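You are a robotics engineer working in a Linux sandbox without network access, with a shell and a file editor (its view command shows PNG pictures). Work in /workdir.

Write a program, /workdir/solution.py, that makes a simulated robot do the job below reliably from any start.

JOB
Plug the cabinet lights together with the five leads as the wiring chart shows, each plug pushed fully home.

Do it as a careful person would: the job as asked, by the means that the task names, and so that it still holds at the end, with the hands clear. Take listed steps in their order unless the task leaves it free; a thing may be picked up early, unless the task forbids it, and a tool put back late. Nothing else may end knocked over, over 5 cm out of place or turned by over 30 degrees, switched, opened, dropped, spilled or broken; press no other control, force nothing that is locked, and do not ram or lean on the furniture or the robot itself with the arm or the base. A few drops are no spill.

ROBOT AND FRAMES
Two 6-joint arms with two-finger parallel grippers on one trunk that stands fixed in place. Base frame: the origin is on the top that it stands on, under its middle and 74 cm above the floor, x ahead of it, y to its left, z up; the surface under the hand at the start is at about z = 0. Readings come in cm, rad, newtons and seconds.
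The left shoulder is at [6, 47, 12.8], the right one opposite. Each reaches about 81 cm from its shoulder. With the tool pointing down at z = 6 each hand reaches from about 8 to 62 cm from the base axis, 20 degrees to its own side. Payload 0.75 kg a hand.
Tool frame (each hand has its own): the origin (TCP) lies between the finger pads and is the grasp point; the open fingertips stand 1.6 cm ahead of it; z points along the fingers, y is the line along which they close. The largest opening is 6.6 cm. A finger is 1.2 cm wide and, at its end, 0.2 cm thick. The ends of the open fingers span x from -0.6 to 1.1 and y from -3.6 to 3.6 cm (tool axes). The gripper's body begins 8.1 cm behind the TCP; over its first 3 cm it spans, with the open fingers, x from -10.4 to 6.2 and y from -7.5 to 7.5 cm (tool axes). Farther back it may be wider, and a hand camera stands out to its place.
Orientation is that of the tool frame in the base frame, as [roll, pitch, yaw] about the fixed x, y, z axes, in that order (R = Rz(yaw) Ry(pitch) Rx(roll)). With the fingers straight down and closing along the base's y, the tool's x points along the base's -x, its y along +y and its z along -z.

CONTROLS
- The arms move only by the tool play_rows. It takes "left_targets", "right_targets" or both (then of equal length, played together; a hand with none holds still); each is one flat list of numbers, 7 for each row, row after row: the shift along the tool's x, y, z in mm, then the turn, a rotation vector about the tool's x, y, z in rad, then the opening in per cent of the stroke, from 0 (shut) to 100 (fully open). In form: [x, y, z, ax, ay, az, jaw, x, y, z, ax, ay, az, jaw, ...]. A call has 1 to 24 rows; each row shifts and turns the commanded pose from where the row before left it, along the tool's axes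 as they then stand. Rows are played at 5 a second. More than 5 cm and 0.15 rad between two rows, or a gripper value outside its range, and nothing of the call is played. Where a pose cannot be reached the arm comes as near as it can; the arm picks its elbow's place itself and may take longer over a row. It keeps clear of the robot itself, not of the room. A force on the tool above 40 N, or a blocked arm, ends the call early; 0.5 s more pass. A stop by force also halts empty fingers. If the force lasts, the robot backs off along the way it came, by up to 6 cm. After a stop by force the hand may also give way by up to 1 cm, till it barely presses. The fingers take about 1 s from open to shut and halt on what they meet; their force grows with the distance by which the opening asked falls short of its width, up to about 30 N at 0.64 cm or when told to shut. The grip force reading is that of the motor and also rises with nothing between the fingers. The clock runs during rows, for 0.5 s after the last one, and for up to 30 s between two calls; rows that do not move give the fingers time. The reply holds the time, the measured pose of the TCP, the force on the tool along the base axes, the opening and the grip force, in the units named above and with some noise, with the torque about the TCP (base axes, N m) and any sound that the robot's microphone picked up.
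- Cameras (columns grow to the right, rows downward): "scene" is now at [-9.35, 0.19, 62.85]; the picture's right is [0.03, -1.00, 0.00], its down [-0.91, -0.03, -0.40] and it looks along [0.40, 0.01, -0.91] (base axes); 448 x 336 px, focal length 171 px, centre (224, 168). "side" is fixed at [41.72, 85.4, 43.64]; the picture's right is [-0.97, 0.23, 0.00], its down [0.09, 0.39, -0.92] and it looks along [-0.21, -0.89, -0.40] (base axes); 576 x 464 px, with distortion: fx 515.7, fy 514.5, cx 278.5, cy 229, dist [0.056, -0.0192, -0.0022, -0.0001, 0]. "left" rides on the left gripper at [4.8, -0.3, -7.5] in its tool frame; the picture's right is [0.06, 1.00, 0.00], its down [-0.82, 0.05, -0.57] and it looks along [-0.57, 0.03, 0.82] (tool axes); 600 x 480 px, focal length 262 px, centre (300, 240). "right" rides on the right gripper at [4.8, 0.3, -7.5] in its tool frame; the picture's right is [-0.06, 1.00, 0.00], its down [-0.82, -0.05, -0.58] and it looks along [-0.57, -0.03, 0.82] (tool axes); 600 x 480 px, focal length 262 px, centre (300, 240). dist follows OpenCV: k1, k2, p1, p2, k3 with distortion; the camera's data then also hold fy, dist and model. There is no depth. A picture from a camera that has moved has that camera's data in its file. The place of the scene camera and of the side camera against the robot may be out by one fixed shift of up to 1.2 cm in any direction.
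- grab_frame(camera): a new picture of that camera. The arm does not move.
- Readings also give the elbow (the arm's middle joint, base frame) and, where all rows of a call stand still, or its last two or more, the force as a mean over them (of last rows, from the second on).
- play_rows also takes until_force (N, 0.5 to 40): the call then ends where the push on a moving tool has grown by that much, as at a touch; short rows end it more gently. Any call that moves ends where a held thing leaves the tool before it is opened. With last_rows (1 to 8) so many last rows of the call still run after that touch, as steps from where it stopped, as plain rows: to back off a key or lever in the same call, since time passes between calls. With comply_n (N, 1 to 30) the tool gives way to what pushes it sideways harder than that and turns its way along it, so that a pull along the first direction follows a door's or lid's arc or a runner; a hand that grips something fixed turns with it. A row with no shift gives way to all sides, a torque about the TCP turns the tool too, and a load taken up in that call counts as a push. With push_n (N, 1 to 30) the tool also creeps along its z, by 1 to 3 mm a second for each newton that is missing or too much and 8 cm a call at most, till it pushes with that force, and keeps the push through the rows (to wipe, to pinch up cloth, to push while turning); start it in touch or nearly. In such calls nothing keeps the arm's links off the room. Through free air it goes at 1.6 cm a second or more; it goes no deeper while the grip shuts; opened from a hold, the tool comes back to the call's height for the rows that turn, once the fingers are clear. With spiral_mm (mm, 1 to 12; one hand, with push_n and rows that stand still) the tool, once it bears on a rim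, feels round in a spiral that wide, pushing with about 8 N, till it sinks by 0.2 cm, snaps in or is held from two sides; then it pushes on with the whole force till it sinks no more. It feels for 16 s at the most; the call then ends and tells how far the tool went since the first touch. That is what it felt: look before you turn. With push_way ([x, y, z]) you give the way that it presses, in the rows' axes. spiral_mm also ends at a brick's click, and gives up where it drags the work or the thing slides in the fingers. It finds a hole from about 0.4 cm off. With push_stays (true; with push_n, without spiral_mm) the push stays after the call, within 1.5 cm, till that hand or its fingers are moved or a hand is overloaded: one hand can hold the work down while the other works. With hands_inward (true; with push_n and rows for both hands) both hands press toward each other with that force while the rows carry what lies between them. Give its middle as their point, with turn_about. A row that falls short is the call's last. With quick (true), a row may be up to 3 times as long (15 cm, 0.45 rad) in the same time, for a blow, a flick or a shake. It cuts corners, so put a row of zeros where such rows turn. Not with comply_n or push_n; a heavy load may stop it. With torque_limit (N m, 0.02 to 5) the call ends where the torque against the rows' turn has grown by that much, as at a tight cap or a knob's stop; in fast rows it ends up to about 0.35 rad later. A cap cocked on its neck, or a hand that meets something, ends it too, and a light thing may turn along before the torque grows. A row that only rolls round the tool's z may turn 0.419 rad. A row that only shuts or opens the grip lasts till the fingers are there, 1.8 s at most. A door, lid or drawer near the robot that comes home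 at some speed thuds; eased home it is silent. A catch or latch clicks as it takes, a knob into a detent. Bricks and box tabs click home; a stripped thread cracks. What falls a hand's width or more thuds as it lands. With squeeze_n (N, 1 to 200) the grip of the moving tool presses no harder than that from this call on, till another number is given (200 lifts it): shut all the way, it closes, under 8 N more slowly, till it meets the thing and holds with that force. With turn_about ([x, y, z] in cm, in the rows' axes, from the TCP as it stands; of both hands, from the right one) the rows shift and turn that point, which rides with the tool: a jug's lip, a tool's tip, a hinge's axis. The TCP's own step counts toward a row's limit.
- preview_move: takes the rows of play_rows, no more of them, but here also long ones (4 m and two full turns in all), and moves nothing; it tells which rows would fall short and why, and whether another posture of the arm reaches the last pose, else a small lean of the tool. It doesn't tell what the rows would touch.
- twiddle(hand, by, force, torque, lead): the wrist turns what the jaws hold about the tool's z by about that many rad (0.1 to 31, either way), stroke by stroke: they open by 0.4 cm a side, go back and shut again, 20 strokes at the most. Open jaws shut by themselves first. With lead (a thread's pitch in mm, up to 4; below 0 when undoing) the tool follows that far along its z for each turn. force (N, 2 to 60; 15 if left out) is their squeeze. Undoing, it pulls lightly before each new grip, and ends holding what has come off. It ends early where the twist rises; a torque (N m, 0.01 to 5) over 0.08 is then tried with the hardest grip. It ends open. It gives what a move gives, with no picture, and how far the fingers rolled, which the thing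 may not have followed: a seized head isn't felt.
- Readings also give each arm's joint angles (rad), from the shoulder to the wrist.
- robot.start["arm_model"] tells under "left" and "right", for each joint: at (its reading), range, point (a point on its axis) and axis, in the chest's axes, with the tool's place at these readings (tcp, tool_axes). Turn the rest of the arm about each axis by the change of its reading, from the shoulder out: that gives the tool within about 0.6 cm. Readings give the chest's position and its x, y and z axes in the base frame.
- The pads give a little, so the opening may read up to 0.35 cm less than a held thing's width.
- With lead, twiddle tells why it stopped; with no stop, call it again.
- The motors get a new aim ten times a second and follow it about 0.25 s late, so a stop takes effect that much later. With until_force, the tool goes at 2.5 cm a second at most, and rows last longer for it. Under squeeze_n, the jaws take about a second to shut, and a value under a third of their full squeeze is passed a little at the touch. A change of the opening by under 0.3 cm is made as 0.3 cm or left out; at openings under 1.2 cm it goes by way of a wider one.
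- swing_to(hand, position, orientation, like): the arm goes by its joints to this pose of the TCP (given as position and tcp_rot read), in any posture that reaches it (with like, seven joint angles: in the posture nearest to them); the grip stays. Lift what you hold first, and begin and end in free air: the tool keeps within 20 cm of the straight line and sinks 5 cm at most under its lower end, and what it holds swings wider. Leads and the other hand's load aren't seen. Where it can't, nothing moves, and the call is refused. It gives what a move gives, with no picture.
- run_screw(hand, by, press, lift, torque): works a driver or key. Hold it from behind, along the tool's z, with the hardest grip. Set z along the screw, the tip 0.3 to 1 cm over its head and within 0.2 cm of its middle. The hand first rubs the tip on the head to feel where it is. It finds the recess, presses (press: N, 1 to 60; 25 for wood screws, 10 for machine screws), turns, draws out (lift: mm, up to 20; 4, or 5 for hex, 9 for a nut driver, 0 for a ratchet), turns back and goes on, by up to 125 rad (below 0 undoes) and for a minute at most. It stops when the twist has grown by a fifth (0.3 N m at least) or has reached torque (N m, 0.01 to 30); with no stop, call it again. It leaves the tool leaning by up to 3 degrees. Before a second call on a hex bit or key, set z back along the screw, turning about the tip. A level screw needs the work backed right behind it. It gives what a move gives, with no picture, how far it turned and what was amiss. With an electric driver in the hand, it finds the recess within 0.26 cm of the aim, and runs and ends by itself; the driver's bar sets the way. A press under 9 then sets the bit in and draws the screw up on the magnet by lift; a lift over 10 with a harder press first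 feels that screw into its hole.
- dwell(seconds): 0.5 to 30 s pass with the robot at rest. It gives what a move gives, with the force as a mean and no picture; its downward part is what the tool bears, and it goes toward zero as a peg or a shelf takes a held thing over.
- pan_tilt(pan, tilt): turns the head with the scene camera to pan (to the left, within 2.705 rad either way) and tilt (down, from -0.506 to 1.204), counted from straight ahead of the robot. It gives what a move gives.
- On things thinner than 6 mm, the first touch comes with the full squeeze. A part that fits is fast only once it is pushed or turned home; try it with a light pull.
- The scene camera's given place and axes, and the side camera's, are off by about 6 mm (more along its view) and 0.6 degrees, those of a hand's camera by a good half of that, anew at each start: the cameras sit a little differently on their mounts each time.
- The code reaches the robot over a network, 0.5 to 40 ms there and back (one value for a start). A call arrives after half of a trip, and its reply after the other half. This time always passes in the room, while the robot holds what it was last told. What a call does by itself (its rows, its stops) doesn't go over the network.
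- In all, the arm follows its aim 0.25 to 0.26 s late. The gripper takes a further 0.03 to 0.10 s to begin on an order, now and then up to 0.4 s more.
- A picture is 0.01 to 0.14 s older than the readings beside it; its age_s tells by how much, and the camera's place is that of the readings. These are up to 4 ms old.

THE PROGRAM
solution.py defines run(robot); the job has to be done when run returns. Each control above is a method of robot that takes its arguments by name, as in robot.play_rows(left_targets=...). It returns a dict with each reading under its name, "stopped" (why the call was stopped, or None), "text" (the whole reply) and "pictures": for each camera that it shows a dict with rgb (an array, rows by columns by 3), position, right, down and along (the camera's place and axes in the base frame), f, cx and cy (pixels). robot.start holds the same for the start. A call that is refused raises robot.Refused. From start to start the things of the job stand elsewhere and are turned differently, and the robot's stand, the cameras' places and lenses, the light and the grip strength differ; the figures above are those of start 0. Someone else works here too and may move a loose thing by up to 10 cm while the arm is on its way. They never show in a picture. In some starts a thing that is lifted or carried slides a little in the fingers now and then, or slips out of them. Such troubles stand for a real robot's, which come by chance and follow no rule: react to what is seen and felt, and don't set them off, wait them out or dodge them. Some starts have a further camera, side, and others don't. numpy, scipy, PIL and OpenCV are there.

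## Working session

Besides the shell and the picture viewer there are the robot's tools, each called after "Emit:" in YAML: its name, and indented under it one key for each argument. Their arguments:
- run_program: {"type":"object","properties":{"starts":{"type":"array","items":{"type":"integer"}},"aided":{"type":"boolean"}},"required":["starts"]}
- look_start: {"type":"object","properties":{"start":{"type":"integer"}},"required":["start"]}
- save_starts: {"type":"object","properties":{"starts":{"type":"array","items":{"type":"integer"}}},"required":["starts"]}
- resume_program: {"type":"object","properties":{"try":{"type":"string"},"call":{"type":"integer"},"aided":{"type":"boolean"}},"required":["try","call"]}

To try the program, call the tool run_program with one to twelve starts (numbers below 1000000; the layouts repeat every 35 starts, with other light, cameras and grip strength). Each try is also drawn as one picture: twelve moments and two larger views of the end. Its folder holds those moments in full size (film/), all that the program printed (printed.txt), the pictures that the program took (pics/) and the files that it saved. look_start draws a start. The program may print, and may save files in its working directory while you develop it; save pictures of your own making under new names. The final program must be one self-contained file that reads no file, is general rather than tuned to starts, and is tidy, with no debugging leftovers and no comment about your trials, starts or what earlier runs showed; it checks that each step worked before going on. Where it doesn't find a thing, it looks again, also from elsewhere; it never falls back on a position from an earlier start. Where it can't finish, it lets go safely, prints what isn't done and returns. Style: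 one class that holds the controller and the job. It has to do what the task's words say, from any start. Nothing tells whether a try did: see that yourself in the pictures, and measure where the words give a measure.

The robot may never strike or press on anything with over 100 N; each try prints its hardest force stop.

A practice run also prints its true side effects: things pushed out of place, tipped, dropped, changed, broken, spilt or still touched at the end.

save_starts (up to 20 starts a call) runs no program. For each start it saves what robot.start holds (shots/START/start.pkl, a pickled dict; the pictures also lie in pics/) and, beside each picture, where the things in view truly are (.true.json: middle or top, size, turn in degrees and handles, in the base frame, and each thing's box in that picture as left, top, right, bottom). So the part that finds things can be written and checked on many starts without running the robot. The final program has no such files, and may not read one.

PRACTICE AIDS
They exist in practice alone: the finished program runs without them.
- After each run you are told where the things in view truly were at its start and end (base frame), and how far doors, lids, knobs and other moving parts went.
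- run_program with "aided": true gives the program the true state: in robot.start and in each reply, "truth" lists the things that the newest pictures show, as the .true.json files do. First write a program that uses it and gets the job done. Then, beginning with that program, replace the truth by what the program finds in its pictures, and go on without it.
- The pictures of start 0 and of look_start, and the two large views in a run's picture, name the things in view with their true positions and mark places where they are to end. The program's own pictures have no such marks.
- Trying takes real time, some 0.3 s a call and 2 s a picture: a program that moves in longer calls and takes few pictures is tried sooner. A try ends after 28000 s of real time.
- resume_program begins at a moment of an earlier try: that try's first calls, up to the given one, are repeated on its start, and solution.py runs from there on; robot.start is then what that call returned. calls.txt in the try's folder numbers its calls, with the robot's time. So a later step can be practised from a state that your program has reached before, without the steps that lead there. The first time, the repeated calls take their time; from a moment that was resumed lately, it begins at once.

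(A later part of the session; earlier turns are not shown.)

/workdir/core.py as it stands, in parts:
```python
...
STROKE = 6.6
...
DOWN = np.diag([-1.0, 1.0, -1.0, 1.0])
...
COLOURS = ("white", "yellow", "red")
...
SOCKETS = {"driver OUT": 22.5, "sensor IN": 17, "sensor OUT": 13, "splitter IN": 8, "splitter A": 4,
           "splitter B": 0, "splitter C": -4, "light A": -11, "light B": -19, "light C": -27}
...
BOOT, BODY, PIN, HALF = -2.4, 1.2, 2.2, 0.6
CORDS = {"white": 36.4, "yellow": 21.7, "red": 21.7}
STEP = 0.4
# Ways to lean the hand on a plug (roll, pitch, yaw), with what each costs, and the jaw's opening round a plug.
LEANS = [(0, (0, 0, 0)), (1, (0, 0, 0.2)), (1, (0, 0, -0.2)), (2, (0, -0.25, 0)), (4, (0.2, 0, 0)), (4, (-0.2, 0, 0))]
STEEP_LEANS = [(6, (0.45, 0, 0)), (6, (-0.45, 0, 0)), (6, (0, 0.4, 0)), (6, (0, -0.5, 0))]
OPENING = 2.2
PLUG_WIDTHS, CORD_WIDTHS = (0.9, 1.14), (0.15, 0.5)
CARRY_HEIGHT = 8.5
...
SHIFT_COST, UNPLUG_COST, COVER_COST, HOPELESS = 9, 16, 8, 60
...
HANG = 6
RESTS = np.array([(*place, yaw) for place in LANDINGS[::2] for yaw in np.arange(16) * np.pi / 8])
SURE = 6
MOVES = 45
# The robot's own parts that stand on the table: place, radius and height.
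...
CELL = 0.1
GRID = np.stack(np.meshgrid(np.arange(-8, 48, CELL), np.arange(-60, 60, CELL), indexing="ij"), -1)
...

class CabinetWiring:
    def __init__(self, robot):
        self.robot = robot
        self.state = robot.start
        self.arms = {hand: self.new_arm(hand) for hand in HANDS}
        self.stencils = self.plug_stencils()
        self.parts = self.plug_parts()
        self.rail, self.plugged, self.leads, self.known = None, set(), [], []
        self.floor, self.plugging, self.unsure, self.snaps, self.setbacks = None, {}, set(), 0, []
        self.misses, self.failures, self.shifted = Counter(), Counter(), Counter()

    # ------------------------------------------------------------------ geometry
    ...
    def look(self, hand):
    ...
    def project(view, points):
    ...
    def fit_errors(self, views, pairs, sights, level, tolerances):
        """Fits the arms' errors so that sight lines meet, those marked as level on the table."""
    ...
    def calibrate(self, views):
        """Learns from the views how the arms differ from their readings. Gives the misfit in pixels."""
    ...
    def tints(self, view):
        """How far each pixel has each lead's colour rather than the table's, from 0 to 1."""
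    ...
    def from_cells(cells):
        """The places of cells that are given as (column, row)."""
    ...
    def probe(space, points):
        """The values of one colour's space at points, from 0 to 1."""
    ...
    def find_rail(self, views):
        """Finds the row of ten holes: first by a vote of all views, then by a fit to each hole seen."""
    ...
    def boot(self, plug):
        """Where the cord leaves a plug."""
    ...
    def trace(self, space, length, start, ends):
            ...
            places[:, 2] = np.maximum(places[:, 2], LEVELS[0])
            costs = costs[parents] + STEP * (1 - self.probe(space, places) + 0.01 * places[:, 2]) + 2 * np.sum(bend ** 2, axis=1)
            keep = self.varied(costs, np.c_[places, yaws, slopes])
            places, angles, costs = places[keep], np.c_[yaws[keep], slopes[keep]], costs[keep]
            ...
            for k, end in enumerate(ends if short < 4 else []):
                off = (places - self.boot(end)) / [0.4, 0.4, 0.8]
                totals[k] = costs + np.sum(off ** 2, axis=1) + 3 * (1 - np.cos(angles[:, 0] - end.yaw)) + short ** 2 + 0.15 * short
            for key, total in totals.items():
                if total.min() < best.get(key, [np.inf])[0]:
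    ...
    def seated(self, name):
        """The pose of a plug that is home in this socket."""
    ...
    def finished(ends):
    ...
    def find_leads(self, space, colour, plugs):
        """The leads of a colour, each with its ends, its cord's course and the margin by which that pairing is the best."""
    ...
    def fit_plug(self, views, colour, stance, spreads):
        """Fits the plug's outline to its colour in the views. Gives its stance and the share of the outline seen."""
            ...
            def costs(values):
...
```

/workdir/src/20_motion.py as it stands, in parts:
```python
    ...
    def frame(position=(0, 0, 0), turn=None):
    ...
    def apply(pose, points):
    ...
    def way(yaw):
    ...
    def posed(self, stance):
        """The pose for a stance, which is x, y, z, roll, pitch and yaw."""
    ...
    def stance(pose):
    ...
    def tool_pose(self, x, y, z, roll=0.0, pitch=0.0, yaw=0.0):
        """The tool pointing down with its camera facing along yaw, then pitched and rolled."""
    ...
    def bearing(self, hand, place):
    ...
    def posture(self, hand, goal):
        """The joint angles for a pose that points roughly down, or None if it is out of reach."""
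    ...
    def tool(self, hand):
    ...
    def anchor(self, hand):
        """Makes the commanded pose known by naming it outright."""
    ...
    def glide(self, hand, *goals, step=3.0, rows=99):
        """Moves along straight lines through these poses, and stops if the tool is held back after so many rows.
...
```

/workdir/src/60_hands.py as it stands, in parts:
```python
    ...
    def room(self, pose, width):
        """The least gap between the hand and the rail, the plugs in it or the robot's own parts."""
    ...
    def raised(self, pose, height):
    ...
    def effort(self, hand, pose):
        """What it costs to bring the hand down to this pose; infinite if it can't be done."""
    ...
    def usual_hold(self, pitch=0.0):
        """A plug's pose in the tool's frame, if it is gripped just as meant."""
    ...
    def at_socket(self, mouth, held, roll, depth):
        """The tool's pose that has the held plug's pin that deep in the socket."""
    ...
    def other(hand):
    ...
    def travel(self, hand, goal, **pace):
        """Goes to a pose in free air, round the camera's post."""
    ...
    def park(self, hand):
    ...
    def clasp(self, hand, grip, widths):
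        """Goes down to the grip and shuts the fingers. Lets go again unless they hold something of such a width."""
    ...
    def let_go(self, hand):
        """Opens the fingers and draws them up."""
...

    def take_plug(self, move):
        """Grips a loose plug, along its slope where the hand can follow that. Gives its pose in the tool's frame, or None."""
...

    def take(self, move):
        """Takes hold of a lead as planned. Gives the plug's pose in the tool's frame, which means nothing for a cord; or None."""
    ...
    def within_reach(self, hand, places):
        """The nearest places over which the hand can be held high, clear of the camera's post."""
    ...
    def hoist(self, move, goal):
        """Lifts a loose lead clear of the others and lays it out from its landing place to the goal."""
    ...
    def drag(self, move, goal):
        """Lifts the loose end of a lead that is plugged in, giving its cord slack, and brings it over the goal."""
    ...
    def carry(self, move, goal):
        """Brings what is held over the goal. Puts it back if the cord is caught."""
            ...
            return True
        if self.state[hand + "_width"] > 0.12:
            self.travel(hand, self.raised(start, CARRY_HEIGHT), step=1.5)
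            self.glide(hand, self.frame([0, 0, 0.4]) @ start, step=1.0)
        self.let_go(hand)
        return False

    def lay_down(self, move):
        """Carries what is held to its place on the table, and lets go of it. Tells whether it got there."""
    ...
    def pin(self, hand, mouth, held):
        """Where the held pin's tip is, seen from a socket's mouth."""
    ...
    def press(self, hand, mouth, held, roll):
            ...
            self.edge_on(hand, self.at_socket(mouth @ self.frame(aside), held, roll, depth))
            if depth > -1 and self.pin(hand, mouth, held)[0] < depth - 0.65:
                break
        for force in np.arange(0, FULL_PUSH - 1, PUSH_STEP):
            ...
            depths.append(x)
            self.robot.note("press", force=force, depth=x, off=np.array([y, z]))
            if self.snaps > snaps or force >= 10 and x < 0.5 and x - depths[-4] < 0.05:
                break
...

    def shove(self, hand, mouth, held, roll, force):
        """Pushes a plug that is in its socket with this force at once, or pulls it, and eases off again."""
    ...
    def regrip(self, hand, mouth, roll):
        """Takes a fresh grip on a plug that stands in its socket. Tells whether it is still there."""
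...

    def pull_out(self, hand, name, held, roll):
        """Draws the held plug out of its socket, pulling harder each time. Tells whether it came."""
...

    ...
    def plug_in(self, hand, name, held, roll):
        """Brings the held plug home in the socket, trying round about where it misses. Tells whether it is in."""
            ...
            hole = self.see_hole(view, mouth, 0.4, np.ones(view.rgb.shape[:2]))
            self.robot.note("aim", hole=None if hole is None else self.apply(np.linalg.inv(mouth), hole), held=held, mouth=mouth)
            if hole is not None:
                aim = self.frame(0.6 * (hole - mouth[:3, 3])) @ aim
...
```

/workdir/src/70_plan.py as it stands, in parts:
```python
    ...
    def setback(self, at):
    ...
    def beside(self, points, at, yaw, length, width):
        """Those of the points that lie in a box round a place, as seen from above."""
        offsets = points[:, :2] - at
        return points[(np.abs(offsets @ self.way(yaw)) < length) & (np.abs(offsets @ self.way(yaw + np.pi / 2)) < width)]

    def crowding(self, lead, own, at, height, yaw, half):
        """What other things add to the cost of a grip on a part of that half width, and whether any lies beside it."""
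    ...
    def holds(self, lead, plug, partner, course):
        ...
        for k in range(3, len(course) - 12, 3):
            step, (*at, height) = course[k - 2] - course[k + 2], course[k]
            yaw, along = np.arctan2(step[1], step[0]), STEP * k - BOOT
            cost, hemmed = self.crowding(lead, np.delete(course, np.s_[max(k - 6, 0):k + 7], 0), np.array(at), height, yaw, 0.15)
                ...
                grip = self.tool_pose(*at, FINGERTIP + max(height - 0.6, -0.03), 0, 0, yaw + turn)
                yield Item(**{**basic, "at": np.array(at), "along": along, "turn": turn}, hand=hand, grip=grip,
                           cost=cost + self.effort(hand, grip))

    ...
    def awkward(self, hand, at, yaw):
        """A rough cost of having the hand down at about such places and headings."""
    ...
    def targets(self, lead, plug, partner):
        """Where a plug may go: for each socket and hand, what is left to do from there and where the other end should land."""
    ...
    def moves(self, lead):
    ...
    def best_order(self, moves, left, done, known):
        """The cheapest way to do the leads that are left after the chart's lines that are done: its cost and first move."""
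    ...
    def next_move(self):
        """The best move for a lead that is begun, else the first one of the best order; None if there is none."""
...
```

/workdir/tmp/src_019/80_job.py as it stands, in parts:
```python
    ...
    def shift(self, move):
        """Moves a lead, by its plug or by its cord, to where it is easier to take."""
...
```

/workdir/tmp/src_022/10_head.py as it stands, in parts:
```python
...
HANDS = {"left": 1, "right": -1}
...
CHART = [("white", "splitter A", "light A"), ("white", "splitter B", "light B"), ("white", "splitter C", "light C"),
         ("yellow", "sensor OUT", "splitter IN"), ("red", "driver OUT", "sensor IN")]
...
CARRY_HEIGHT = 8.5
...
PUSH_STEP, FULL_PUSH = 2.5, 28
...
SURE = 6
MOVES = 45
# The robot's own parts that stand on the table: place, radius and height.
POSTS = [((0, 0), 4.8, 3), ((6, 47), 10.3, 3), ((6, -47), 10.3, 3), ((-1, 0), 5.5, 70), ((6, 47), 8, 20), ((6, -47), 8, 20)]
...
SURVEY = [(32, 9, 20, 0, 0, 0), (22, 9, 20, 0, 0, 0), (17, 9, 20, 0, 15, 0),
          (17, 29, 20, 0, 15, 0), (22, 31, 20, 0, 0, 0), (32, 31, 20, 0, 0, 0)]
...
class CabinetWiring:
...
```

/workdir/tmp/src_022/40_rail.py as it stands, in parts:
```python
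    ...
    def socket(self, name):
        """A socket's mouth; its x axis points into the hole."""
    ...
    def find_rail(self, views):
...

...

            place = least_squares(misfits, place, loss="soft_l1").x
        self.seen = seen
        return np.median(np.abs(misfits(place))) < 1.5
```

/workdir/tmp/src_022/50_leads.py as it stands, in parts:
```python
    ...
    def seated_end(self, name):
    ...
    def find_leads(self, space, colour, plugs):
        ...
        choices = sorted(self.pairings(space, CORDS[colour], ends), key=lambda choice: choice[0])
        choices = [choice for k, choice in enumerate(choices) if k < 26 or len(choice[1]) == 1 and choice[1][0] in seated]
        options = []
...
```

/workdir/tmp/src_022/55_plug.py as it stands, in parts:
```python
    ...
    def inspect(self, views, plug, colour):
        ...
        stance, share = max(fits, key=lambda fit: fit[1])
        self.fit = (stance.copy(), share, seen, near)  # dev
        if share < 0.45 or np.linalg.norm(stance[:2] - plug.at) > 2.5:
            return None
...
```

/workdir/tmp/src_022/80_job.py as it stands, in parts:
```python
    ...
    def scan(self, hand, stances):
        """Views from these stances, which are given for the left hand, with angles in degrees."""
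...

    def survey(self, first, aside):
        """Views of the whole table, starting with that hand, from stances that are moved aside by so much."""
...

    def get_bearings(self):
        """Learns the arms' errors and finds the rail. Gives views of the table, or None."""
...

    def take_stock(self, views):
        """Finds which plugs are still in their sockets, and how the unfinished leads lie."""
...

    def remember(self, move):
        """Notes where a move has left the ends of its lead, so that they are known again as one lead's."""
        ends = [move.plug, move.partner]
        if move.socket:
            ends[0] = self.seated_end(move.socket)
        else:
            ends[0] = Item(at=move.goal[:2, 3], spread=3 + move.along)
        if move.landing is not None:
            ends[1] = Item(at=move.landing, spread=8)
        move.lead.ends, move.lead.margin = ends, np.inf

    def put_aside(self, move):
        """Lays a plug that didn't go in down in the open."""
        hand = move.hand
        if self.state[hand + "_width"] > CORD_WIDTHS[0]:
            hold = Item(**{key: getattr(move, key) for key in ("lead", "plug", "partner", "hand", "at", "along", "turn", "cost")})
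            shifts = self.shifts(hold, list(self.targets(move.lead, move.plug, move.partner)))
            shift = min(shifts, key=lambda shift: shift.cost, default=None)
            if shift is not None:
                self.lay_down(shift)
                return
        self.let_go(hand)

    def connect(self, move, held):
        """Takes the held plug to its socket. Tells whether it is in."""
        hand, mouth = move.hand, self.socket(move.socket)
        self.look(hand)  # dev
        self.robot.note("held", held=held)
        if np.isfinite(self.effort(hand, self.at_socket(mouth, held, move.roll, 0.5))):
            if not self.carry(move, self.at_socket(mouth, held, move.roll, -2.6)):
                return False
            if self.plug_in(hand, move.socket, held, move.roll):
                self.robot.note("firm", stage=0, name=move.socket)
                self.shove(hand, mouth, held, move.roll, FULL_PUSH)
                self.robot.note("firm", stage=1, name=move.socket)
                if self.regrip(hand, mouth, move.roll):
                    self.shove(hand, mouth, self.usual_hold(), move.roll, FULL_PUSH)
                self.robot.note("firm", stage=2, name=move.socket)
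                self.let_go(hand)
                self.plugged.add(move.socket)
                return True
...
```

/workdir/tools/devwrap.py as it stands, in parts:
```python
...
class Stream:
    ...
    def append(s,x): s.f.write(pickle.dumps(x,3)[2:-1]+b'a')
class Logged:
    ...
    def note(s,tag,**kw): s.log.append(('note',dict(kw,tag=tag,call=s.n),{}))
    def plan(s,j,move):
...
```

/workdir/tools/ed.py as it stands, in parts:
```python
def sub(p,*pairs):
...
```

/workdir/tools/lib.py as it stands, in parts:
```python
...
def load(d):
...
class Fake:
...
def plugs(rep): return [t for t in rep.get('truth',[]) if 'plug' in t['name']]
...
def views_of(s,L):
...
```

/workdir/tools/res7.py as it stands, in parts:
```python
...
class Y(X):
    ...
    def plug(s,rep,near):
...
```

```bash
cd /workdir && cat > tmp/e.py <<'E'
from ed import sub
sub('60_hands.py',
'''            if depth > -1 and self.pin(hand, mouth, held)[0] < depth - 0.65:
''','''            if self.pin(hand, mouth, held)[0] < depth - 0.45:
''',
'''    def take_plug(self, move):''','''    def holding(self, hand):
        return self.arms[hand].jaw == 0 and self.state[hand + "_width"] > 0.12

    def put_down(self, hand):
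        """Lets go, first lowering to the open table anything that is held aloft."""
        pose = self.tool(hand)
        if self.holding(hand) and pose[2, 3] > CARRY_HEIGHT - 1:
            place = self.within_reach(hand, np.minimum(pose[:2, 3], [22, np.inf]))
            self.glide(hand, self.tool_pose(*place, 3, 0, 0, self.bearing(hand, place)), step=1.2)
        self.let_go(hand)

    def take_plug(self, move):''',
'''        if self.state[hand + "_width"] > 0.12:
            self.travel(hand, self.raised(start, CARRY_HEIGHT), step=1.5)
            self.glide(hand, self.frame([0, 0, 0.4]) @ start, step=1.0)
        self.let_go(hand)
        return False
''','''        if self.holding(hand) and self.travel(hand, self.raised(start, CARRY_HEIGHT), step=1.5):
            self.glide(hand, self.frame([0, 0, 0.4]) @ start, step=1.0)
        self.put_down(hand)
        return False
''',
'''            self.robot.note("press", force=force, depth=x, off=np.array([y, z]))
''','''            self.robot.note("press", force=force, depth=x, off=np.array([y, z]))  # dev
''',
'''held=held, mouth=mouth)
''','''held=held, mouth=mouth)  # dev
''')
sub('50_leads.py',
'''if k < 26 or len(choice[1]) == 1 and choice[1][0] in seated]''','''if k < 26 or set(choice[1]) <= seated]''')
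sub('40_rail.py','''        self.seen = seen
''','')
sub('55_plug.py','''        self.fit = (stance.copy(), share, seen, near)  # dev
''','')
sub('10_head.py','''MOVES = 45
''','''MOVES, LOOKS = 45, 4
''')
s=open('src/80_job.py').read()
a=s.index('    def survey('); b=s.index('    def get_bearings')
s=s[:a]+'''    def survey(self, first, count, again):
        """Views of the whole table, starting with that hand: each time a little aside, and more when looking again."""
        stances = np.add(SURVEY, [0, (2, -2, 0)[count % 3], 0, 0, 0, 0])
        if again:
            stances = np.r_[stances, np.add(SURVEY[::-1], [1, 3, 2 * again, 0, 0, 25 * (-1) ** again])]
        return self.scan(first, stances) + self.scan(self.other(first), stances)

'''+s[b:]
s=s[:s.index('    def remember(')]+'''    def remember(self, move):
        """Notes where a move has left the ends of its lead, so that they are known again as one lead's."""
        ends = [move.plug, move.partner]
        if move.socket:
            ends[0] = self.seated_end(move.socket)
        else:
            ends[0] = Item(at=move.goal[:2, 3], spread=3 + move.along, socket=None)
        if move.landing is not None:
            ends[1] = Item(at=move.landing, spread=8, socket=None)
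        move.lead.ends, move.lead.margin = ends, np.inf

    def put_aside(self, move):
        """Lays a plug that didn't go in down in the open."""
        keys = ("lead", "plug", "partner", "hand", "at", "along", "turn", "cost")
        hold = Item(**{key: getattr(move, key) for key in keys})
        shifts = list(self.shifts(hold, list(self.targets(move.lead, move.plug, move.partner))))
        if shifts and self.holding(move.hand):
            self.lay_down(min(shifts, key=lambda shift: shift.cost))
        else:
            self.put_down(move.hand)

    def connect(self, move, held):
        """Takes the held plug to its socket. Tells whether it is in."""
        hand, mouth = move.hand, self.socket(move.socket)
        self.look(hand)  # dev
        self.robot.note("held", held=held)  # dev
        if np.isfinite(self.effort(hand, self.at_socket(mouth, held, move.roll, 0.5))):
            if not self.carry(move, self.at_socket(mouth, held, move.roll, -2.6)):
                return False
            if self.plug_in(hand, move.socket, held, move.roll):
                self.press_flush(hand, mouth, held, move.roll)
                self.let_go(hand)
                self.plugged.add(move.socket)
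                return True
            self.failures[hand, move.socket] += 1
            self.glide(hand, self.frame(-1.5 * mouth[:3, 0]) @ self.tool(hand), step=0.8)
        self.put_aside(move)
        return False

    def make(self, move):
        """Makes a move. Tells whether it went as planned."""
        try:
            held = self.take(move)
            if held is None:
                return False
            self.shifted[move.lead.colour] += not move.socket
            if not (self.connect(move, held) if move.socket else self.lay_down(move)):
                return False
        except self.robot.Refused:
            self.anchor(move.hand)
            self.put_down(move.hand)
            return False
        self.remember(move)
        if move.socket and not move.plug.socket:
            self.shifted.clear()
        return True

    def missing(self):
        """The lines of the chart for which no lead was seen to join the two sockets."""
        joined = [{end.socket for end in lead.ends} for lead in self.leads]
        return [(colour, *names) for colour, *names in CHART if set(names) not in joined]

    def wire(self, views):
        """Makes move after move, each chosen by a fresh look, till the chart is met or nothing is left to try."""
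        self.take_stock(views)
        idle, hand = 0, "left"
        for count in range(MOVES):
            move = self.next_move()
            self.robot.plan(self, move)  # dev
            idle = 0 if move else idle + 1
            if idle > LOOKS or not (self.missing() or self.unsure):
                return
            if move:
                hand = move.hand
                if not self.make(move):
                    self.setbacks.append(move.at)
            self.take_stock(self.survey(hand, count, idle))

    def run(self):
        try:
            views = self.get_bearings()
            if views is None:
                print("The rail's sockets could not be found.")
            else:
                self.wire(views)
        except Exception as trouble:
            print(f"The work was broken off: {trouble!r}")
            print(traceback.format_exc()[-1200:])  # dev
        for hand in HANDS:
            with suppress(self.robot.Refused):
                self.put_down(hand)
                self.park(hand)
        for colour, first, second in self.missing():
            print(f"Not done: the {colour} lead from {first} to {second}.")
        for name in self.unsure:
            print(f"Not certain: the plug in {name} wasn't heard to snap home.")


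def run(robot):
    CabinetWiring(robot).run()
'''
open('src/80_job.py','w').write(s)
sub('60_hands.py','''    def pull_out(self''','''    def press_flush(self, hand, mouth, held, roll):
        """Shoves a plug that has snapped in the last of the way, as it is held and again with a square grip."""
        self.shove(hand, mouth, held, roll, FULL_PUSH)
        if self.regrip(hand, mouth, roll):
            self.shove(hand, mouth, self.usual_hold(), roll, FULL_PUSH)

    def pull_out(self''')
E
./py tmp/e.py; awk 'length>120 && !/# dev/ {print FILENAME":"FNR": "length}' src/*.py | wc -l;  awk 'length>120 && !/# dev/ {print FILENAME":"FNR": "$0}' src/*.py
```

```text
52
src/10_head.py:43: # A pin's way into its socket: depths (cm), each with the share of the sideways error that is put right on the way there.
src/10_head.py:58: POSTS = [((0, 0), 4.8, 3), ((6, 47), 10.3, 3), ((6, -47), 10.3, 3), ((-1, 0), 5.5, 70), ((6, 47), 8, 20), ((6, -47), 8, 20)]
src/20_motion.py:57:                     given_mount=mount, mount=mount.copy(), command=None, bias=np.zeros(6), jaw=STROKE, free=None, wood=None)
src/30_calib.py:77:             points, looks = sift.detectAndCompute(stretched, np.uint8(ndimage.minimum_filter(self.arms[view.hand].free, 9)))
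src/30_calib.py:119:             flats.append((np.uint8(np.clip(128 + 900 * detail, 0, 255)), ndimage.minimum_filter(bare & (GRID[..., 0] < 28), 25)))
src/30_calib.py:132:                 patches = [cv2.getRectSubPix(flats[k][0], (19, 19), tuple(map(float, at))) for k, at in ((i, a), (j, b))]
src/30_calib.py:170:         return self.fit_errors(views, np.r_[pairs, more_pairs], np.r_[sights, more_sights], level, (2, 1, 0.7, 0.5, 0.5))
src/40_rail.py:66:                 return np.concatenate([self.project(view, self.socket(name)[:3, 3]) - pixel for view, name, pixel in seen])
src/50_leads.py:9:             parts = [(-1.1, 1.1, 0, 0.3, 0.2), (-1.1, 1.1, 0.3, 0.55, 0.5), (-2.3, -1.4, 0, 0.3, 0.2), (-3.2, -2.4, 0, 0.15, 0.1),
src/50_leads.py:10:                      (-1.1, 1.1, 0.8, 1.15, -0.35), (-2.8, -1.7, 0.5, 0.9, -0.15), (1.6, 2.6, 0.3, 0.7, -0.3), (2.5, 3.3, 0, 0.4, -0.2)]
src/50_leads.py:29:                 yield scores[turns[k], i, j], self.from_cells([column + j - 10, row + i - 10]), self.stencils[turns[k]][0]
src/50_leads.py:48:             if plug.score > 0.4 and all(np.cos(plug.yaw - other.yaw) < 0 and plug.score > other.score - 0.2 for other in near):
src/50_leads.py:81:             costs = costs[parents] + STEP * (1 - self.probe(space, places) + 0.01 * places[:, 2]) + 2 * np.sum(bend ** 2, axis=1)
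src/50_leads.py:89:                 totals[k] = costs + np.sum(off ** 2, axis=1) + 3 * (1 - np.cos(angles[:, 0] - end.yaw)) + short ** 2 + 0.15 * short
src/50_leads.py:112:             if np.linalg.norm(view.camera[:3, 3] - top[0]) < 38 and ndimage.map_coordinates(self.arms[view.hand].free, pixels, order=0).all():
src/50_leads.py:113:                 shares.append(ndimage.map_coordinates(self.tints(view)[..., COLOURS.index(colour)], pixels, order=1).mean())
src/50_leads.py:141:         """The leads of a colour, each with its ends, its cord's course and the margin by which that pairing is the best."""
src/50_leads.py:158:             rivals = [total for total, chosen in options if {same[i] for i in pair} not in [{same[i] for i in other} for _, other, _ in chosen]]
src/55_plug.py:54:                 return np.concatenate([np.sum(self.project(view, self.apply(pose, points)) * normals, axis=1) - edges - values[6]
src/55_plug.py:76:                 fits.append(self.fit_plug(views, colour, [*seen.at, height, 0, 0, seen.yaw], [1, 1, 0.3, 0.1, 0.15, 0.3]))
src/60_hands.py:7:         points += [*product((-10.4, -7, -3.5), (-3.5, 0, 3.5), (-8.1,)), *product((0, 3, 6.2), (-7.5, -4, 0, 4, 7.5), (-8.1,))]
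src/60_hands.py:11:         gaps += [np.max([BOOT - BODY - 1 - x, np.abs(y - SOCKETS[name]) - HALF, z - HALF], axis=0) for name in self.plugged
src/60_hands.py:31:         pose = self.posed([*stance[:3], 0, *stance[4:]]) @ self.posed([0, 0, 0, *lean]) @ DOWN @ self.frame([-0.09, 0, -1.17])
src/60_hands.py:72:             choices = [self.frame([0, 0, rise]) @ above @ self.frame([-2, side * out, 0]) for out, rise in ((6, -1), (6, 1), (4, 1))]
src/60_hands.py:73:             poses += [pose for pose in choices if self.room(pose, STROKE) > 0.8 and self.posture(hand, pose) is not None][:1]
src/60_hands.py:84:         """Edges up to a grip by way of these heights over it, unless the fingers meet something. Tells if it got there."""
src/60_hands.py:121:         """Grips a loose plug, along its slope where the hand can follow that. Gives its pose in the tool's frame, or None."""
src/60_hands.py:136:         """Takes hold of a lead as planned. Gives the plug's pose in the tool's frame, which means nothing for a cord; or None."""
src/60_hands.py:143:         if not self.travel(hand, self.raised(grip, CARRY_HEIGHT + 1)) or not self.clasp(hand, grip, PLUG_WIDTHS if name else CORD_WIDTHS):
src/60_hands.py:163:         over = self.tool_pose(*self.within_reach(hand, move.landing + HANG * self.way(yaw - move.turn)), height, 0, 0, yaw)
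src/60_hands.py:181:         if (self.drag if move.landing is None else self.hoist)(move, goal) and self.state[hand + "_width"] > 0.6 * width:
src/70_plan.py:9:         return points[(np.abs(offsets @ self.way(yaw)) < length) & (np.abs(offsets @ self.way(yaw + np.pi / 2)) < width)]
src/70_plan.py:16:         spots = np.array(list(product(np.linspace(-0.6, 0.4, 6), np.outer([-1, 1], np.linspace(half + 0.4, 1.4, 4)).ravel())))
src/70_plan.py:34:         """The ways to take a lead at or near a plug whose cord takes this course; exact ones will do for plugging it in."""
src/70_plan.py:38:                 cost = UNPLUG_COST * (plug.socket not in self.unsure) + self.plugging[hand, plug.socket][0] + self.setback(plug.at)
src/70_plan.py:46:                 yield Item(**{**basic, "turn": turn, "lean": lean, "exact": leans is LEANS}, hand=hand, cost=cost + more,
src/70_plan.py:51:             cost, hemmed = self.crowding(lead, np.delete(course, np.s_[max(k - 6, 0):k + 7], 0), np.array(at), height, yaw, 0.15)
src/70_plan.py:52:             cost += 3 + 0.25 * along + 8 * hemmed + 3 * abs(step[2]) + 10 * (self.probe(lead.space, course[k - 2:k + 3]).min() < 0.5)
src/70_plan.py:65:         return min((basic + 20 * abs(roll) + self.effort(hand, self.at_socket(mouth, self.usual_hold(pitch), roll, 0.5)), roll)
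src/70_plan.py:74:         return 1.5 * sum(np.maximum(over, 0) for over in (reach - 52, 24 - reach, 8 - to_rail, 17 - to_post, 8 * (turn - 2.4)))
src/70_plan.py:81:             cv2.polylines(others, [np.int32((line - GRID[0, 0]) / CELL)[:, ::-1].copy()], False, *((0, 17) if other is lead else (1, 4)))
src/70_plan.py:83:         return 35 * cv2.GaussianBlur(np.float32(others), (0, 0), 20) + sum(7 * np.exp(-np.sum((GRID - at) ** 2, axis=2) / 24) for at in plugs)
src/70_plan.py:103:         """Where a plug may go: for each socket and hand, what is left to do from there and where the other end should land."""
src/70_plan.py:133:         """For each lead of the chart that this one may become, the best move that lays it down elsewhere by this hold."""
src/70_plan.py:142:             costs += 4 * (1 - np.sum(away * self.way(yaws), axis=1) / far) + 0.25 * np.abs(far - 0.75 * length) + 100 * (far > length)
src/70_plan.py:147:             totals = costs + np.min([self.awkward(target.hand, plugs, yaws) + target.cost for target in targets if target.job == job], axis=0)
src/70_plan.py:169:         """The cheapest way to do the leads that are left after the chart's lines that are done: its cost and first move."""
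src/70_plan.py:171:             choices = [(move.cost + move.covers[list(done)].sum() + 0.9 * self.best_order(moves, left - {k}, done | {move.job}, known)[0], move)
src/70_plan.py:179:         leads = [lead for lead in self.leads if not self.finished(lead.ends) or self.unsure & {end.socket for end in lead.ends}]
src/70_plan.py:180:         begun = min((move for lead in leads if lead.ends[0].socket for move in self.moves(lead)), key=lambda move: move.cost, default=None)
src/80_job.py:10:             if self.travel(hand, self.tool_pose(x, side * y, z, *np.radians([side * roll, pitch, side * yaw])), step=4.0):
src/80_job.py:50:         self.leads = [lead for space, colour in zip(spaces, COLOURS) for lead in self.find_leads(space, colour, plugs[colour])]
```

```bash
cd /workdir && rm -rf tmp/src_pre && cp -r src tmp/src_pre && cat > tmp/e.py <<'E'
from ed import sub
sub('10_head.py',
"# A pin's way into its socket: depths (cm), each with the share of the sideways error that is put right on the way there.",
"# A pin's way into its socket: depths (cm), each with the share of the sideways error that is put right by then.",
"POSTS = [((0, 0), 4.8, 3), ((6, 47), 10.3, 3), ((6, -47), 10.3, 3), ((-1, 0), 5.5, 70), ((6, 47), 8, 20), ((6, -47), 8, 20)]",
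"POSTS = [((0, 0), 4.8, 3), ((6, 47), 10.3, 3), ((6, -47), 10.3, 3),\n         ((-1, 0), 5.5, 70), ((6, 47), 8, 20), ((6, -47), 8, 20)]",
'''STEP = 0.4
''','''STEP = 0.4
# A lone plug seen from above: spans along and beside its axis (cm), each with the weight of its colour there.
STENCIL = [(-1.1, 1.1, 0, 0.3, 0.2), (-1.1, 1.1, 0.3, 0.55, 0.5), (-2.3, -1.4, 0, 0.3, 0.2), (-3.2, -2.4, 0, 0.15, 0.1),
           (-1.1, 1.1, 0.8, 1.15, -0.35), (-2.8, -1.7, 0.5, 0.9, -0.15), (1.6, 2.6, 0.3, 0.7, -0.3),
           (2.5, 3.3, 0, 0.4, -0.2)]
''',
'''SURE = 6
''','''# The margin of cost by which two ends are surely one lead's; the most moves, and the most looks that find none.
SURE = 6
''',
'''class CabinetWiring:
''','''class CabinetWiring:
    """Calibrates both arms by their cameras, then traces the leads and plugs them in, one plug at a time."""

''',
'''        self.misses, self.failures, self.shifted = Counter(), Counter(), Counter()
''','''        self.misses, self.failures, self.shifted = Counter(), Counter(), Counter()
''')
sub('20_motion.py',
"""                    given_mount=mount, mount=mount.copy(), command=None, bias=np.zeros(6), jaw=STROKE, free=None, wood=None)""",
"""                    given_mount=mount, mount=mount.copy(), command=None, bias=np.zeros(6), jaw=STROKE,
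                    free=None, wood=None)""")
sub('30_calib.py',
"""            points, looks = sift.detectAndCompute(stretched, np.uint8(ndimage.minimum_filter(self.arms[view.hand].free, 9)))
""","""            shown = np.uint8(ndimage.minimum_filter(self.arms[view.hand].free, 9))
            points, looks = sift.detectAndCompute(stretched, shown)
""",
"""            flats.append((np.uint8(np.clip(128 + 900 * detail, 0, 255)), ndimage.minimum_filter(bare & (GRID[..., 0] < 28), 25)))
""","""            bare = ndimage.minimum_filter(bare & (GRID[..., 0] < 28), 25)
            flats.append((np.uint8(np.clip(128 + 900 * detail, 0, 255)), bare))
""",
"""                patches = [cv2.getRectSubPix(flats[k][0], (19, 19), tuple(map(float, at))) for k, at in ((i, a), (j, b))]
""","""                patches = [cv2.getRectSubPix(flats[k][0], (19, 19), at.tolist()) for k, at in ((i, a), (j, b))]
""",
"""        return self.fit_errors(views, np.r_[pairs, more_pairs], np.r_[sights, more_sights], level, (2, 1, 0.7, 0.5, 0.5))
""","""        pairs, sights = np.r_[pairs, more_pairs], np.r_[sights, more_sights]
        return self.fit_errors(views, pairs, sights, level, (2, 1, 0.7, 0.5, 0.5))
""")
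sub('40_rail.py',
"""                return np.concatenate([self.project(view, self.socket(name)[:3, 3]) - pixel for view, name, pixel in seen])
""","""                return np.ravel([self.project(view, self.socket(name)[:3, 3]) - pixel for view, name, pixel in seen])
""")
sub('50_leads.py',
"""            parts = [(-1.1, 1.1, 0, 0.3, 0.2), (-1.1, 1.1, 0.3, 0.55, 0.5), (-2.3, -1.4, 0, 0.3, 0.2), (-3.2, -2.4, 0, 0.15, 0.1),
                     (-1.1, 1.1, 0.8, 1.15, -0.35), (-2.8, -1.7, 0.5, 0.9, -0.15), (1.6, 2.6, 0.3, 0.7, -0.3), (2.5, 3.3, 0, 0.4, -0.2)]
            masks = [(x >= x0) & (x <= x1) & (y >= y0) & (y <= y1) for x0, x1, y0, y1, _ in parts]
            stencils.append((yaw, np.float32(sum(mask * part[4] / mask.sum() for mask, part in zip(masks, parts)))))
""","""            masks = [((x >= x0) & (x <= x1) & (y >= y0) & (y <= y1), weight) for x0, x1, y0, y1, weight in STENCIL]
            stencils.append((yaw, np.float32(sum(mask * weight / mask.sum() for mask, weight in masks))))
""",
"""                yield scores[turns[k], i, j], self.from_cells([column + j - 10, row + i - 10]), self.stencils[turns[k]][0]
""","""                at = self.from_cells([column + j - 10, row + i - 10])
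                yield scores[turns[k], i, j], at, self.stencils[turns[k]][0]
""",
"""            if plug.score > 0.4 and all(np.cos(plug.yaw - other.yaw) < 0 and plug.score > other.score - 0.2 for other in near):
""","""            rivals = [other for other in near if np.cos(plug.yaw - other.yaw) >= 0 or plug.score <= other.score - 0.2]
            if plug.score > 0.4 and not rivals:
""",
"""            costs = costs[parents] + STEP * (1 - self.probe(space, places) + 0.01 * places[:, 2]) + 2 * np.sum(bend ** 2, axis=1)
""","""            costs = costs[parents] + STEP * (1 - self.probe(space, places) + 0.01 * places[:, 2])
            costs += 2 * np.sum(bend ** 2, axis=1)
""",
"""                off = (places - self.boot(end)) / [0.4, 0.4, 0.8]
                totals[k] = costs + np.sum(off ** 2, axis=1) + 3 * (1 - np.cos(angles[:, 0] - end.yaw)) + short ** 2 + 0.15 * short
""","""                off = np.sum(((places - self.boot(end)) / [0.4, 0.4, 0.8]) ** 2, axis=1)
                totals[k] = costs + off + 3 * (1 - np.cos(angles[:, 0] - end.yaw)) + short ** 2 + 0.15 * short
""",
"""            if np.linalg.norm(view.camera[:3, 3] - top[0]) < 38 and ndimage.map_coordinates(self.arms[view.hand].free, pixels, order=0).all():
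                shares.append(ndimage.map_coordinates(self.tints(view)[..., COLOURS.index(colour)], pixels, order=1).mean())
""","""            shown = ndimage.map_coordinates(self.arms[view.hand].free, pixels, order=0).all()
            if shown and np.linalg.norm(view.camera[:3, 3] - top[0]) < 38:
                tint = self.tints(view)[..., COLOURS.index(colour)]
                shares.append(ndimage.map_coordinates(tint, pixels, order=1).mean())
""",
'''"""The leads of a colour, each with its ends, its cord's course and the margin by which that pairing is the best."""''',
'''"""The leads of a colour, each with its ends, its cord's course and the margin by which that pairing wins."""''',
"""            rivals = [total for total, chosen in options if {same[i] for i in pair} not in [{same[i] for i in other} for _, other, _ in chosen]]
""","""            rivals = [total for total, chosen in options
                      if {same[i] for i in pair} not in [{same[i] for i in other} for _, other, _ in chosen]]
""")
sub('55_plug.py',
"""                return np.concatenate([np.sum(self.project(view, self.apply(pose, points)) * normals, axis=1) - edges - values[6]
                                       for view, points, normals, edges in marks])
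""","""                return np.concatenate([np.sum(self.project(view, self.apply(pose, points)) * normals, axis=1) - edges
                                       for view, points, normals, edges in marks]) - values[6]
""",
"""                fits.append(self.fit_plug(views, colour, [*seen.at, height, 0, 0, seen.yaw], [1, 1, 0.3, 0.1, 0.15, 0.3]))
""","""                guess = [*seen.at, height, 0, 0, seen.yaw]
                fits.append(self.fit_plug(views, colour, guess, [1, 1, 0.3, 0.1, 0.15, 0.3]))
""")
sub('60_hands.py',
"""        points += [*product((-10.4, -7, -3.5), (-3.5, 0, 3.5), (-8.1,)), *product((0, 3, 6.2), (-7.5, -4, 0, 4, 7.5), (-8.1,))]
""","""        points += product((-10.4, -7, -3.5), (-3.5, 0, 3.5), (-8.1,))
        points += product((0, 3, 6.2), (-7.5, -4, 0, 4, 7.5), (-8.1,))
""",
"""        gaps += [np.max([BOOT - BODY - 1 - x, np.abs(y - SOCKETS[name]) - HALF, z - HALF], axis=0) for name in self.plugged
                 if np.linalg.norm(self.apply(pose, [0, 0, 1]) - self.seated(name)[:3, 3]) > 1.3]
""","""        for name in self.plugged:
            if np.linalg.norm(self.apply(pose, [0, 0, 1]) - self.seated(name)[:3, 3]) > 1.3:
                gaps.append(np.max([BOOT - BODY - 1 - x, np.abs(y - SOCKETS[name]) - HALF, z - HALF], axis=0))
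""",
"""        pose = self.posed([*stance[:3], 0, *stance[4:]]) @ self.posed([0, 0, 0, *lean]) @ DOWN @ self.frame([-0.09, 0, -1.17])
""","""        plug = self.posed([*stance[:3], 0, *stance[4:]])
        pose = plug @ self.posed([0, 0, 0, *lean]) @ DOWN @ self.frame([-0.09, 0, -1.17])
""",
"""            choices = [self.frame([0, 0, rise]) @ above @ self.frame([-2, side * out, 0]) for out, rise in ((6, -1), (6, 1), (4, 1))]
            poses += [pose for pose in choices if self.room(pose, STROKE) > 0.8 and self.posture(hand, pose) is not None][:1]
""","""            for out, rise in ((6, -1), (6, 1), (4, 1)):
                pose = self.frame([0, 0, rise]) @ above @ self.frame([-2, side * out, 0])
                if self.room(pose, STROKE) > 0.8 and self.posture(hand, pose) is not None:
                    poses.append(pose)
                    break
""",
'''"""Edges up to a grip by way of these heights over it, unless the fingers meet something. Tells if it got there."""''',
'''"""Edges down to a grip from these heights, unless the fingers meet something. Tells whether it got there."""''',
'''"""Grips a loose plug, along its slope where the hand can follow that. Gives its pose in the tool's frame, or None."""''',
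'''"""Grips a loose plug, along its slope if the hand can. Gives its pose in the tool's frame, or None."""''',
'''"""Takes hold of a lead as planned. Gives the plug's pose in the tool's frame, which means nothing for a cord; or None."""''',
'''"""Takes hold of a lead as planned. Gives a plug's pose in the tool's frame, or None if it has no hold."""''',
"""        if not self.travel(hand, self.raised(grip, CARRY_HEIGHT + 1)) or not self.clasp(hand, grip, PLUG_WIDTHS if name else CORD_WIDTHS):
""","""        widths = PLUG_WIDTHS if name else CORD_WIDTHS
        if not self.travel(hand, self.raised(grip, CARRY_HEIGHT + 1)) or not self.clasp(hand, grip, widths):
""",
"""        over = self.tool_pose(*self.within_reach(hand, move.landing + HANG * self.way(yaw - move.turn)), height, 0, 0, yaw)
""","""        landing = self.within_reach(hand, move.landing + HANG * self.way(yaw - move.turn))
        over = self.tool_pose(*landing, height, 0, 0, yaw)
""",
"""        if (self.drag if move.landing is None else self.hoist)(move, goal) and self.state[hand + "_width"] > 0.6 * width:
""","""        arrived = self.drag(move, goal) if move.landing is None else self.hoist(move, goal)
        if arrived and self.state[hand + "_width"] > 0.6 * width:
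""")
sub('70_plan.py',
"""        offsets = points[:, :2] - at
        return points[(np.abs(offsets @ self.way(yaw)) < length) & (np.abs(offsets @ self.way(yaw + np.pi / 2)) < width)]
""","""        along, across = np.abs(self.way([yaw, yaw + np.pi / 2]) @ (points[:, :2] - at).T)
        return points[(along < length) & (across < width)]
""",
"""        spots = np.array(list(product(np.linspace(-0.6, 0.4, 6), np.outer([-1, 1], np.linspace(half + 0.4, 1.4, 4)).ravel())))
""","""        sides = np.linspace(half + 0.4, 1.4, 4)
        spots = np.array(list(product(np.linspace(-0.6, 0.4, 6), np.r_[-sides, sides])))
""",
'''"""The ways to take a lead at or near a plug whose cord takes this course; exact ones will do for plugging it in."""''',
'''"""The ways to take a lead at or near a plug whose cord takes this course; exact ones do for plugging in."""''',
"""                cost = UNPLUG_COST * (plug.socket not in self.unsure) + self.plugging[hand, plug.socket][0] + self.setback(plug.at)
                yield Item(**{**basic, "exact": True}, hand=hand, cost=cost)
""","""                cost = UNPLUG_COST * (plug.socket not in self.unsure) + self.plugging[hand, plug.socket][0]
                yield Item(**{**basic, "exact": True}, hand=hand, cost=cost + self.setback(plug.at))
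""",
"""                yield Item(**{**basic, "turn": turn, "lean": lean, "exact": leans is LEANS}, hand=hand, cost=cost + more,
                           lowest=0.5 if hemmed else 0.17)
""","""                yield Item(**{**basic, "turn": turn, "lean": lean, "exact": leans is LEANS}, hand=hand,
                           cost=cost + more, lowest=0.5 if hemmed else 0.17)
""",
"""            step, (*at, height) = course[k - 2] - course[k + 2], course[k]
""","""            step, at, height = course[k - 2] - course[k + 2], course[k, :2], course[k, 2]
""",
"""            cost, hemmed = self.crowding(lead, np.delete(course, np.s_[max(k - 6, 0):k + 7], 0), np.array(at), height, yaw, 0.15)
            cost += 3 + 0.25 * along + 8 * hemmed + 3 * abs(step[2]) + 10 * (self.probe(lead.space, course[k - 2:k + 3]).min() < 0.5)
""","""            rest = np.delete(course, np.s_[max(k - 6, 0):k + 7], 0)
            cost, hemmed = self.crowding(lead, rest, at, height, yaw, 0.15)
            faint = self.probe(lead.space, course[k - 2:k + 3]).min() < 0.5
            cost += 3 + 0.25 * along + 8 * hemmed + 3 * abs(step[2]) + 10 * faint
""",
'''"at": np.array(at), "along"''','''"at": at, "along"''',
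"""        return min((basic + 20 * abs(roll) + self.effort(hand, self.at_socket(mouth, self.usual_hold(pitch), roll, 0.5)), roll)
""","""        held = self.usual_hold(pitch)
        return min((basic + 20 * abs(roll) + self.effort(hand, self.at_socket(mouth, held, roll, 0.5)), roll)
""",
"""        return 1.5 * sum(np.maximum(over, 0) for over in (reach - 52, 24 - reach, 8 - to_rail, 17 - to_post, 8 * (turn - 2.4)))
""","""        excesses = (reach - 52, 24 - reach, 8 - to_rail, 17 - to_post, 8 * (turn - 2.4))
        return 1.5 * sum(np.maximum(excess, 0) for excess in excesses)
""",
"""            cv2.polylines(others, [np.int32((line - GRID[0, 0]) / CELL)[:, ::-1].copy()], False, *((0, 17) if other is lead else (1, 4)))
""","""            value, thickness = (0, 17) if other is lead else (1, 4)
            cv2.polylines(others, [np.int32((line - GRID[0, 0]) / CELL)[:, ::-1].copy()], False, value, thickness)
""",
"""        return 35 * cv2.GaussianBlur(np.float32(others), (0, 0), 20) + sum(7 * np.exp(-np.sum((GRID - at) ** 2, axis=2) / 24) for at in plugs)
""","""        near_plugs = sum(np.exp(-np.sum((GRID - at) ** 2, axis=2) / 24) for at in plugs)
        return 35 * cv2.GaussianBlur(np.float32(others), (0, 0), 20) + 7 * near_plugs
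""",
'''"""Where a plug may go: for each socket and hand, what is left to do from there and where the other end should land."""''',
'''"""Where a plug may go: for each socket and hand, the cost of the rest and where the other end should land."""''',
'''"""For each lead of the chart that this one may become, the best move that lays it down elsewhere by this hold."""''',
'''"""For each line of the chart that the lead may serve, the best move that lays it elsewhere by this hold."""''',
"""            costs += 4 * (1 - np.sum(away * self.way(yaws), axis=1) / far) + 0.25 * np.abs(far - 0.75 * length) + 100 * (far > length)
""","""            costs += 4 * (1 - np.sum(away * self.way(yaws), axis=1) / far)
            costs += 0.25 * np.abs(far - 0.75 * length) + 100 * (far > length)
""",
"""            totals = costs + np.min([self.awkward(target.hand, plugs, yaws) + target.cost for target in targets if target.job == job], axis=0)
""","""            totals = costs + np.min([self.awkward(target.hand, plugs, yaws) + target.cost
                                     for target in targets if target.job == job], axis=0)
""",
'''"""The cheapest way to do the leads that are left after the chart's lines that are done: its cost and first move."""''',
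'''"""The cheapest way to do the leads that are left, after these lines of the chart: its cost and first move."""''',
"""            choices = [(move.cost + move.covers[list(done)].sum() + 0.9 * self.best_order(moves, left - {k}, done | {move.job}, known)[0], move)
                       for k in left for move in moves[k] if move.job not in done]
""","""            choices = [(move.cost + move.covers[list(done)].sum()
                        + 0.9 * self.best_order(moves, left - {k}, done | {move.job}, known)[0], move)
                       for k in left for move in moves[k] if move.job not in done]
""",
"""        leads = [lead for lead in self.leads if not self.finished(lead.ends) or self.unsure & {end.socket for end in lead.ends}]
        begun = min((move for lead in leads if lead.ends[0].socket for move in self.moves(lead)), key=lambda move: move.cost, default=None)
""","""        leads = [lead for lead in self.leads
                 if not self.finished(lead.ends) or self.unsure & {end.socket for end in lead.ends}]
        begun = min((move for lead in leads if lead.ends[0].socket for move in self.moves(lead)),
                    key=lambda move: move.cost, default=None)
""")
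sub('80_job.py',
"""            if self.travel(hand, self.tool_pose(x, side * y, z, *np.radians([side * roll, pitch, side * yaw])), step=4.0):
""","""            pose = self.tool_pose(x, side * y, z, *np.radians([side * roll, pitch, side * yaw]))
            if self.travel(hand, pose, step=4.0):
""",
"""        self.leads = [lead for space, colour in zip(spaces, COLOURS) for lead in self.find_leads(space, colour, plugs[colour])]
""","""        for space, colour in zip(spaces, COLOURS):
            self.leads += self.find_leads(space, colour, plugs[colour])
""",
"""                self.put_down(hand)
                self.park(hand)
""","""                if self.holding(hand):
                    self.put_down(hand)
                self.park(hand)
""")
E
./py tmp/e.py; awk 'length>120 && !/# dev/ {print FILENAME":"FNR": "$0}' src/*.py
cat > tools/build.py <<'E'
import sys,glob
parts=[open(f).read() for f in sorted(glob.glob('/workdir/src/[0-9]*.py'))]
s=parts[0]+''.join('\n'+p for p in parts[1:])
open('/workdir/core.py','w').write(s)
if len(sys.argv)>1 and sys.argv[1]=='final': open('/workdir/solution.py','w').write(''.join(l for l in s.splitlines(True) if not l.rstrip().endswith('# dev')))
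elif len(sys.argv)>1: open('/workdir/solution.py','w').write(s+'\n'+open('/workdir/tools/devwrap.py').read()+'\n'+open(sys.argv[1]).read())
E
cat tools/think.py; cat tools/lib.py | head -60
```

```text
# usage: think.py RUN:call ... : today's perception and planner on a logged survey, drawn
from see import *
def say(m):
    return '%s %s at%s along %.0f turn %.0f lean %s %s -> %s P%s $%.1f'%(m.hand[0],m.lead.colour[0],np.int32(m.at),m.along,m.turn,m.lean and np.round(m.lean,2),'UNPLUG' if m.plug.socket else '',m.socket or 'SHIFT%s'%np.int32([*m.goal[:2,3],np.degrees(CabinetWiring.heading(m.goal@DOWN))]),None if m.landing is None else np.int32(m.landing),m.cost)
if __name__=='__main__':
    ims=[]
    for arg in sys.argv[1:]:
        S=get(arg); s,V,T=setup(S); t0=time.time(); s.take_stock(V); t1=time.time(); m=s.next_move(); t2=time.time()
        sp=np.array([next((l.space for l in s.leads if l.colour==c),None) for c in COLOURS])
        im=draw(s,sp,S,arg); px=lambda p:(959-int((p[1]-GRID[0,0,1])/CELL-120),399-int((p[0]-GRID[0,0,0])/CELL-80))
        print(arg,'%.1f %.1f'%(t1-t0,t2-t1),m and say(m),flush=True)
        if m:
            cv2.line(im,px(m.at),px(s.socket(m.socket)[:2,3] if m.socket else m.goal[:2,3]),(255,0,255),1)
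            if m.landing is not None: cv2.circle(im,px(m.landing),12,(255,0,255),1)
        ims.append(im)
    sheet(ims)
import sys,pickle,glob,time,numpy as np,cv2
sys.path.insert(0,'/workdir'); sys.path.insert(0,'/workdir/tools')
from mont import montage
np.set_printoptions(precision=2, suppress=True, linewidth=200)
def load(d):
    L=pickle.load(open(d+'/log.pkl','rb'))
    for n,kw,r in L:
        for p in r.get('pictures',{}).values(): p['rgb']=cv2.imdecode(p['rgb'],1)
    return L
class Fake:
    Refused=RuntimeError
    def __init__(s,L): s.start=L[0][2]
def plugs(rep): return [t for t in rep.get('truth',[]) if 'plug' in t['name']]
def save(n,im): cv2.imwrite('/workdir/tmp/'+n+'.png',np.ascontiguousarray(im[...,::-1]) if im.ndim==3 else im)
def views_of(s,L):
    V=[]
    for n,kw,r in L:
        if 'left_position' in r: s.state=r
        if n=='grab_frame':
            for h,p in r['pictures'].items():
                if h in('left','right'):
                    v=s.new_view(h,p); v.truth=r.get('truth',[]); V.append(v)
    return V
def cal(st):
    from core import CabinetWiring
    L=load('/workdir/runs/011_start%d'%st); s=CabinetWiring(Fake(L))
    s.arms,V=pickle.load(open('/workdir/tmp/cal%d.pkl'%st,'rb'))
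    return s,V,L
def paint(t,seen=None):
    im=np.uint8(np.clip(t@np.array([[255,255,255],[255,220,0],[255,30,30]]),0,255))
    if seen is not None: im[~seen]=(0,0,70)
    return np.ascontiguousarray(im)
def draw_plug(s,v,pose,size=50,sc=4,gamma=0.7,img=None):
    c=s.project(v,pose[:3,3]).round().astype(int); im=np.pad(v.rgb if img is None else img,((200,200),(200,200),(0,0)))
    c=np.clip(c,-100,[700,580]); im=im[c[1]+200-size:c[1]+200+size,c[0]+200-size:c[0]+200+size]
    im=cv2.resize(np.uint8(255*(im/255)**gamma),None,fx=sc,fy=sc,interpolation=cv2.INTER_CUBIC)
    P,N=s.outline(v,pose); P=np.r_[P,[[2.2,0,0],[1.2,0,.6],[-1.2,0,.6]]]
    for u in s.project(v,s.apply(pose,P)): cv2.circle(im,tuple(np.int32((u-c+size+.5)*sc)),1,(0,255,0),-1)
    return im
```

```bash
cd /workdir && python3 tools/build.py tools/job.py && ./py tools/think.py 022_start21:877 022_start21:61 022_start20:657 022_start26:495 022_start17:741 022_start25:991 && ./py - <<'E'
from lib import *
from core import *
L=load('runs/022_start16')[:75]; s=CabinetWiring(Fake(L)); V=views_of(s,L)[:26]; t=time.time(); print(len(V),s.calibrate(V),s.find_rail(V),s.rail[:3,3],time.time()-t)
E
rm -rf tmp/src_023; cp -r src tmp/src_023
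```

```text
022_start21:877 8.9 1.3 r w at[ 18 -19] along 0 turn 0 lean [0 0 0]  -> light A PNone $2.4
022_start21:61 9.4 11.2 l r at[ 9 10] along 0 turn 0 lean [0.  0.  0.2]  -> driver OUT P[12 12] $7.4
022_start20:657 10.4 1.2 r w at[22 -3] along 0 turn 0 lean [0 0 0]  -> SHIFT[ 26 -12 -67] PNone $20.6
022_start26:495 10.4 6.3 l y at[ 25 -10] along 0 turn 3 lean [ 0.   -0.25  3.14]  -> SHIFT[14 12 44] P[26 34] $17.7
022_start17:741 7.4 1.7 r y at[ 26 -12] along 0 turn 0 lean [0 0 0]  -> SHIFT[16  2 45] P[ 14 -22] $15.2
022_start25:991 7.1 0.3 None
26 0.12352385236531108 True [34.65 -4.42  3.51] 17.76952362060547
```

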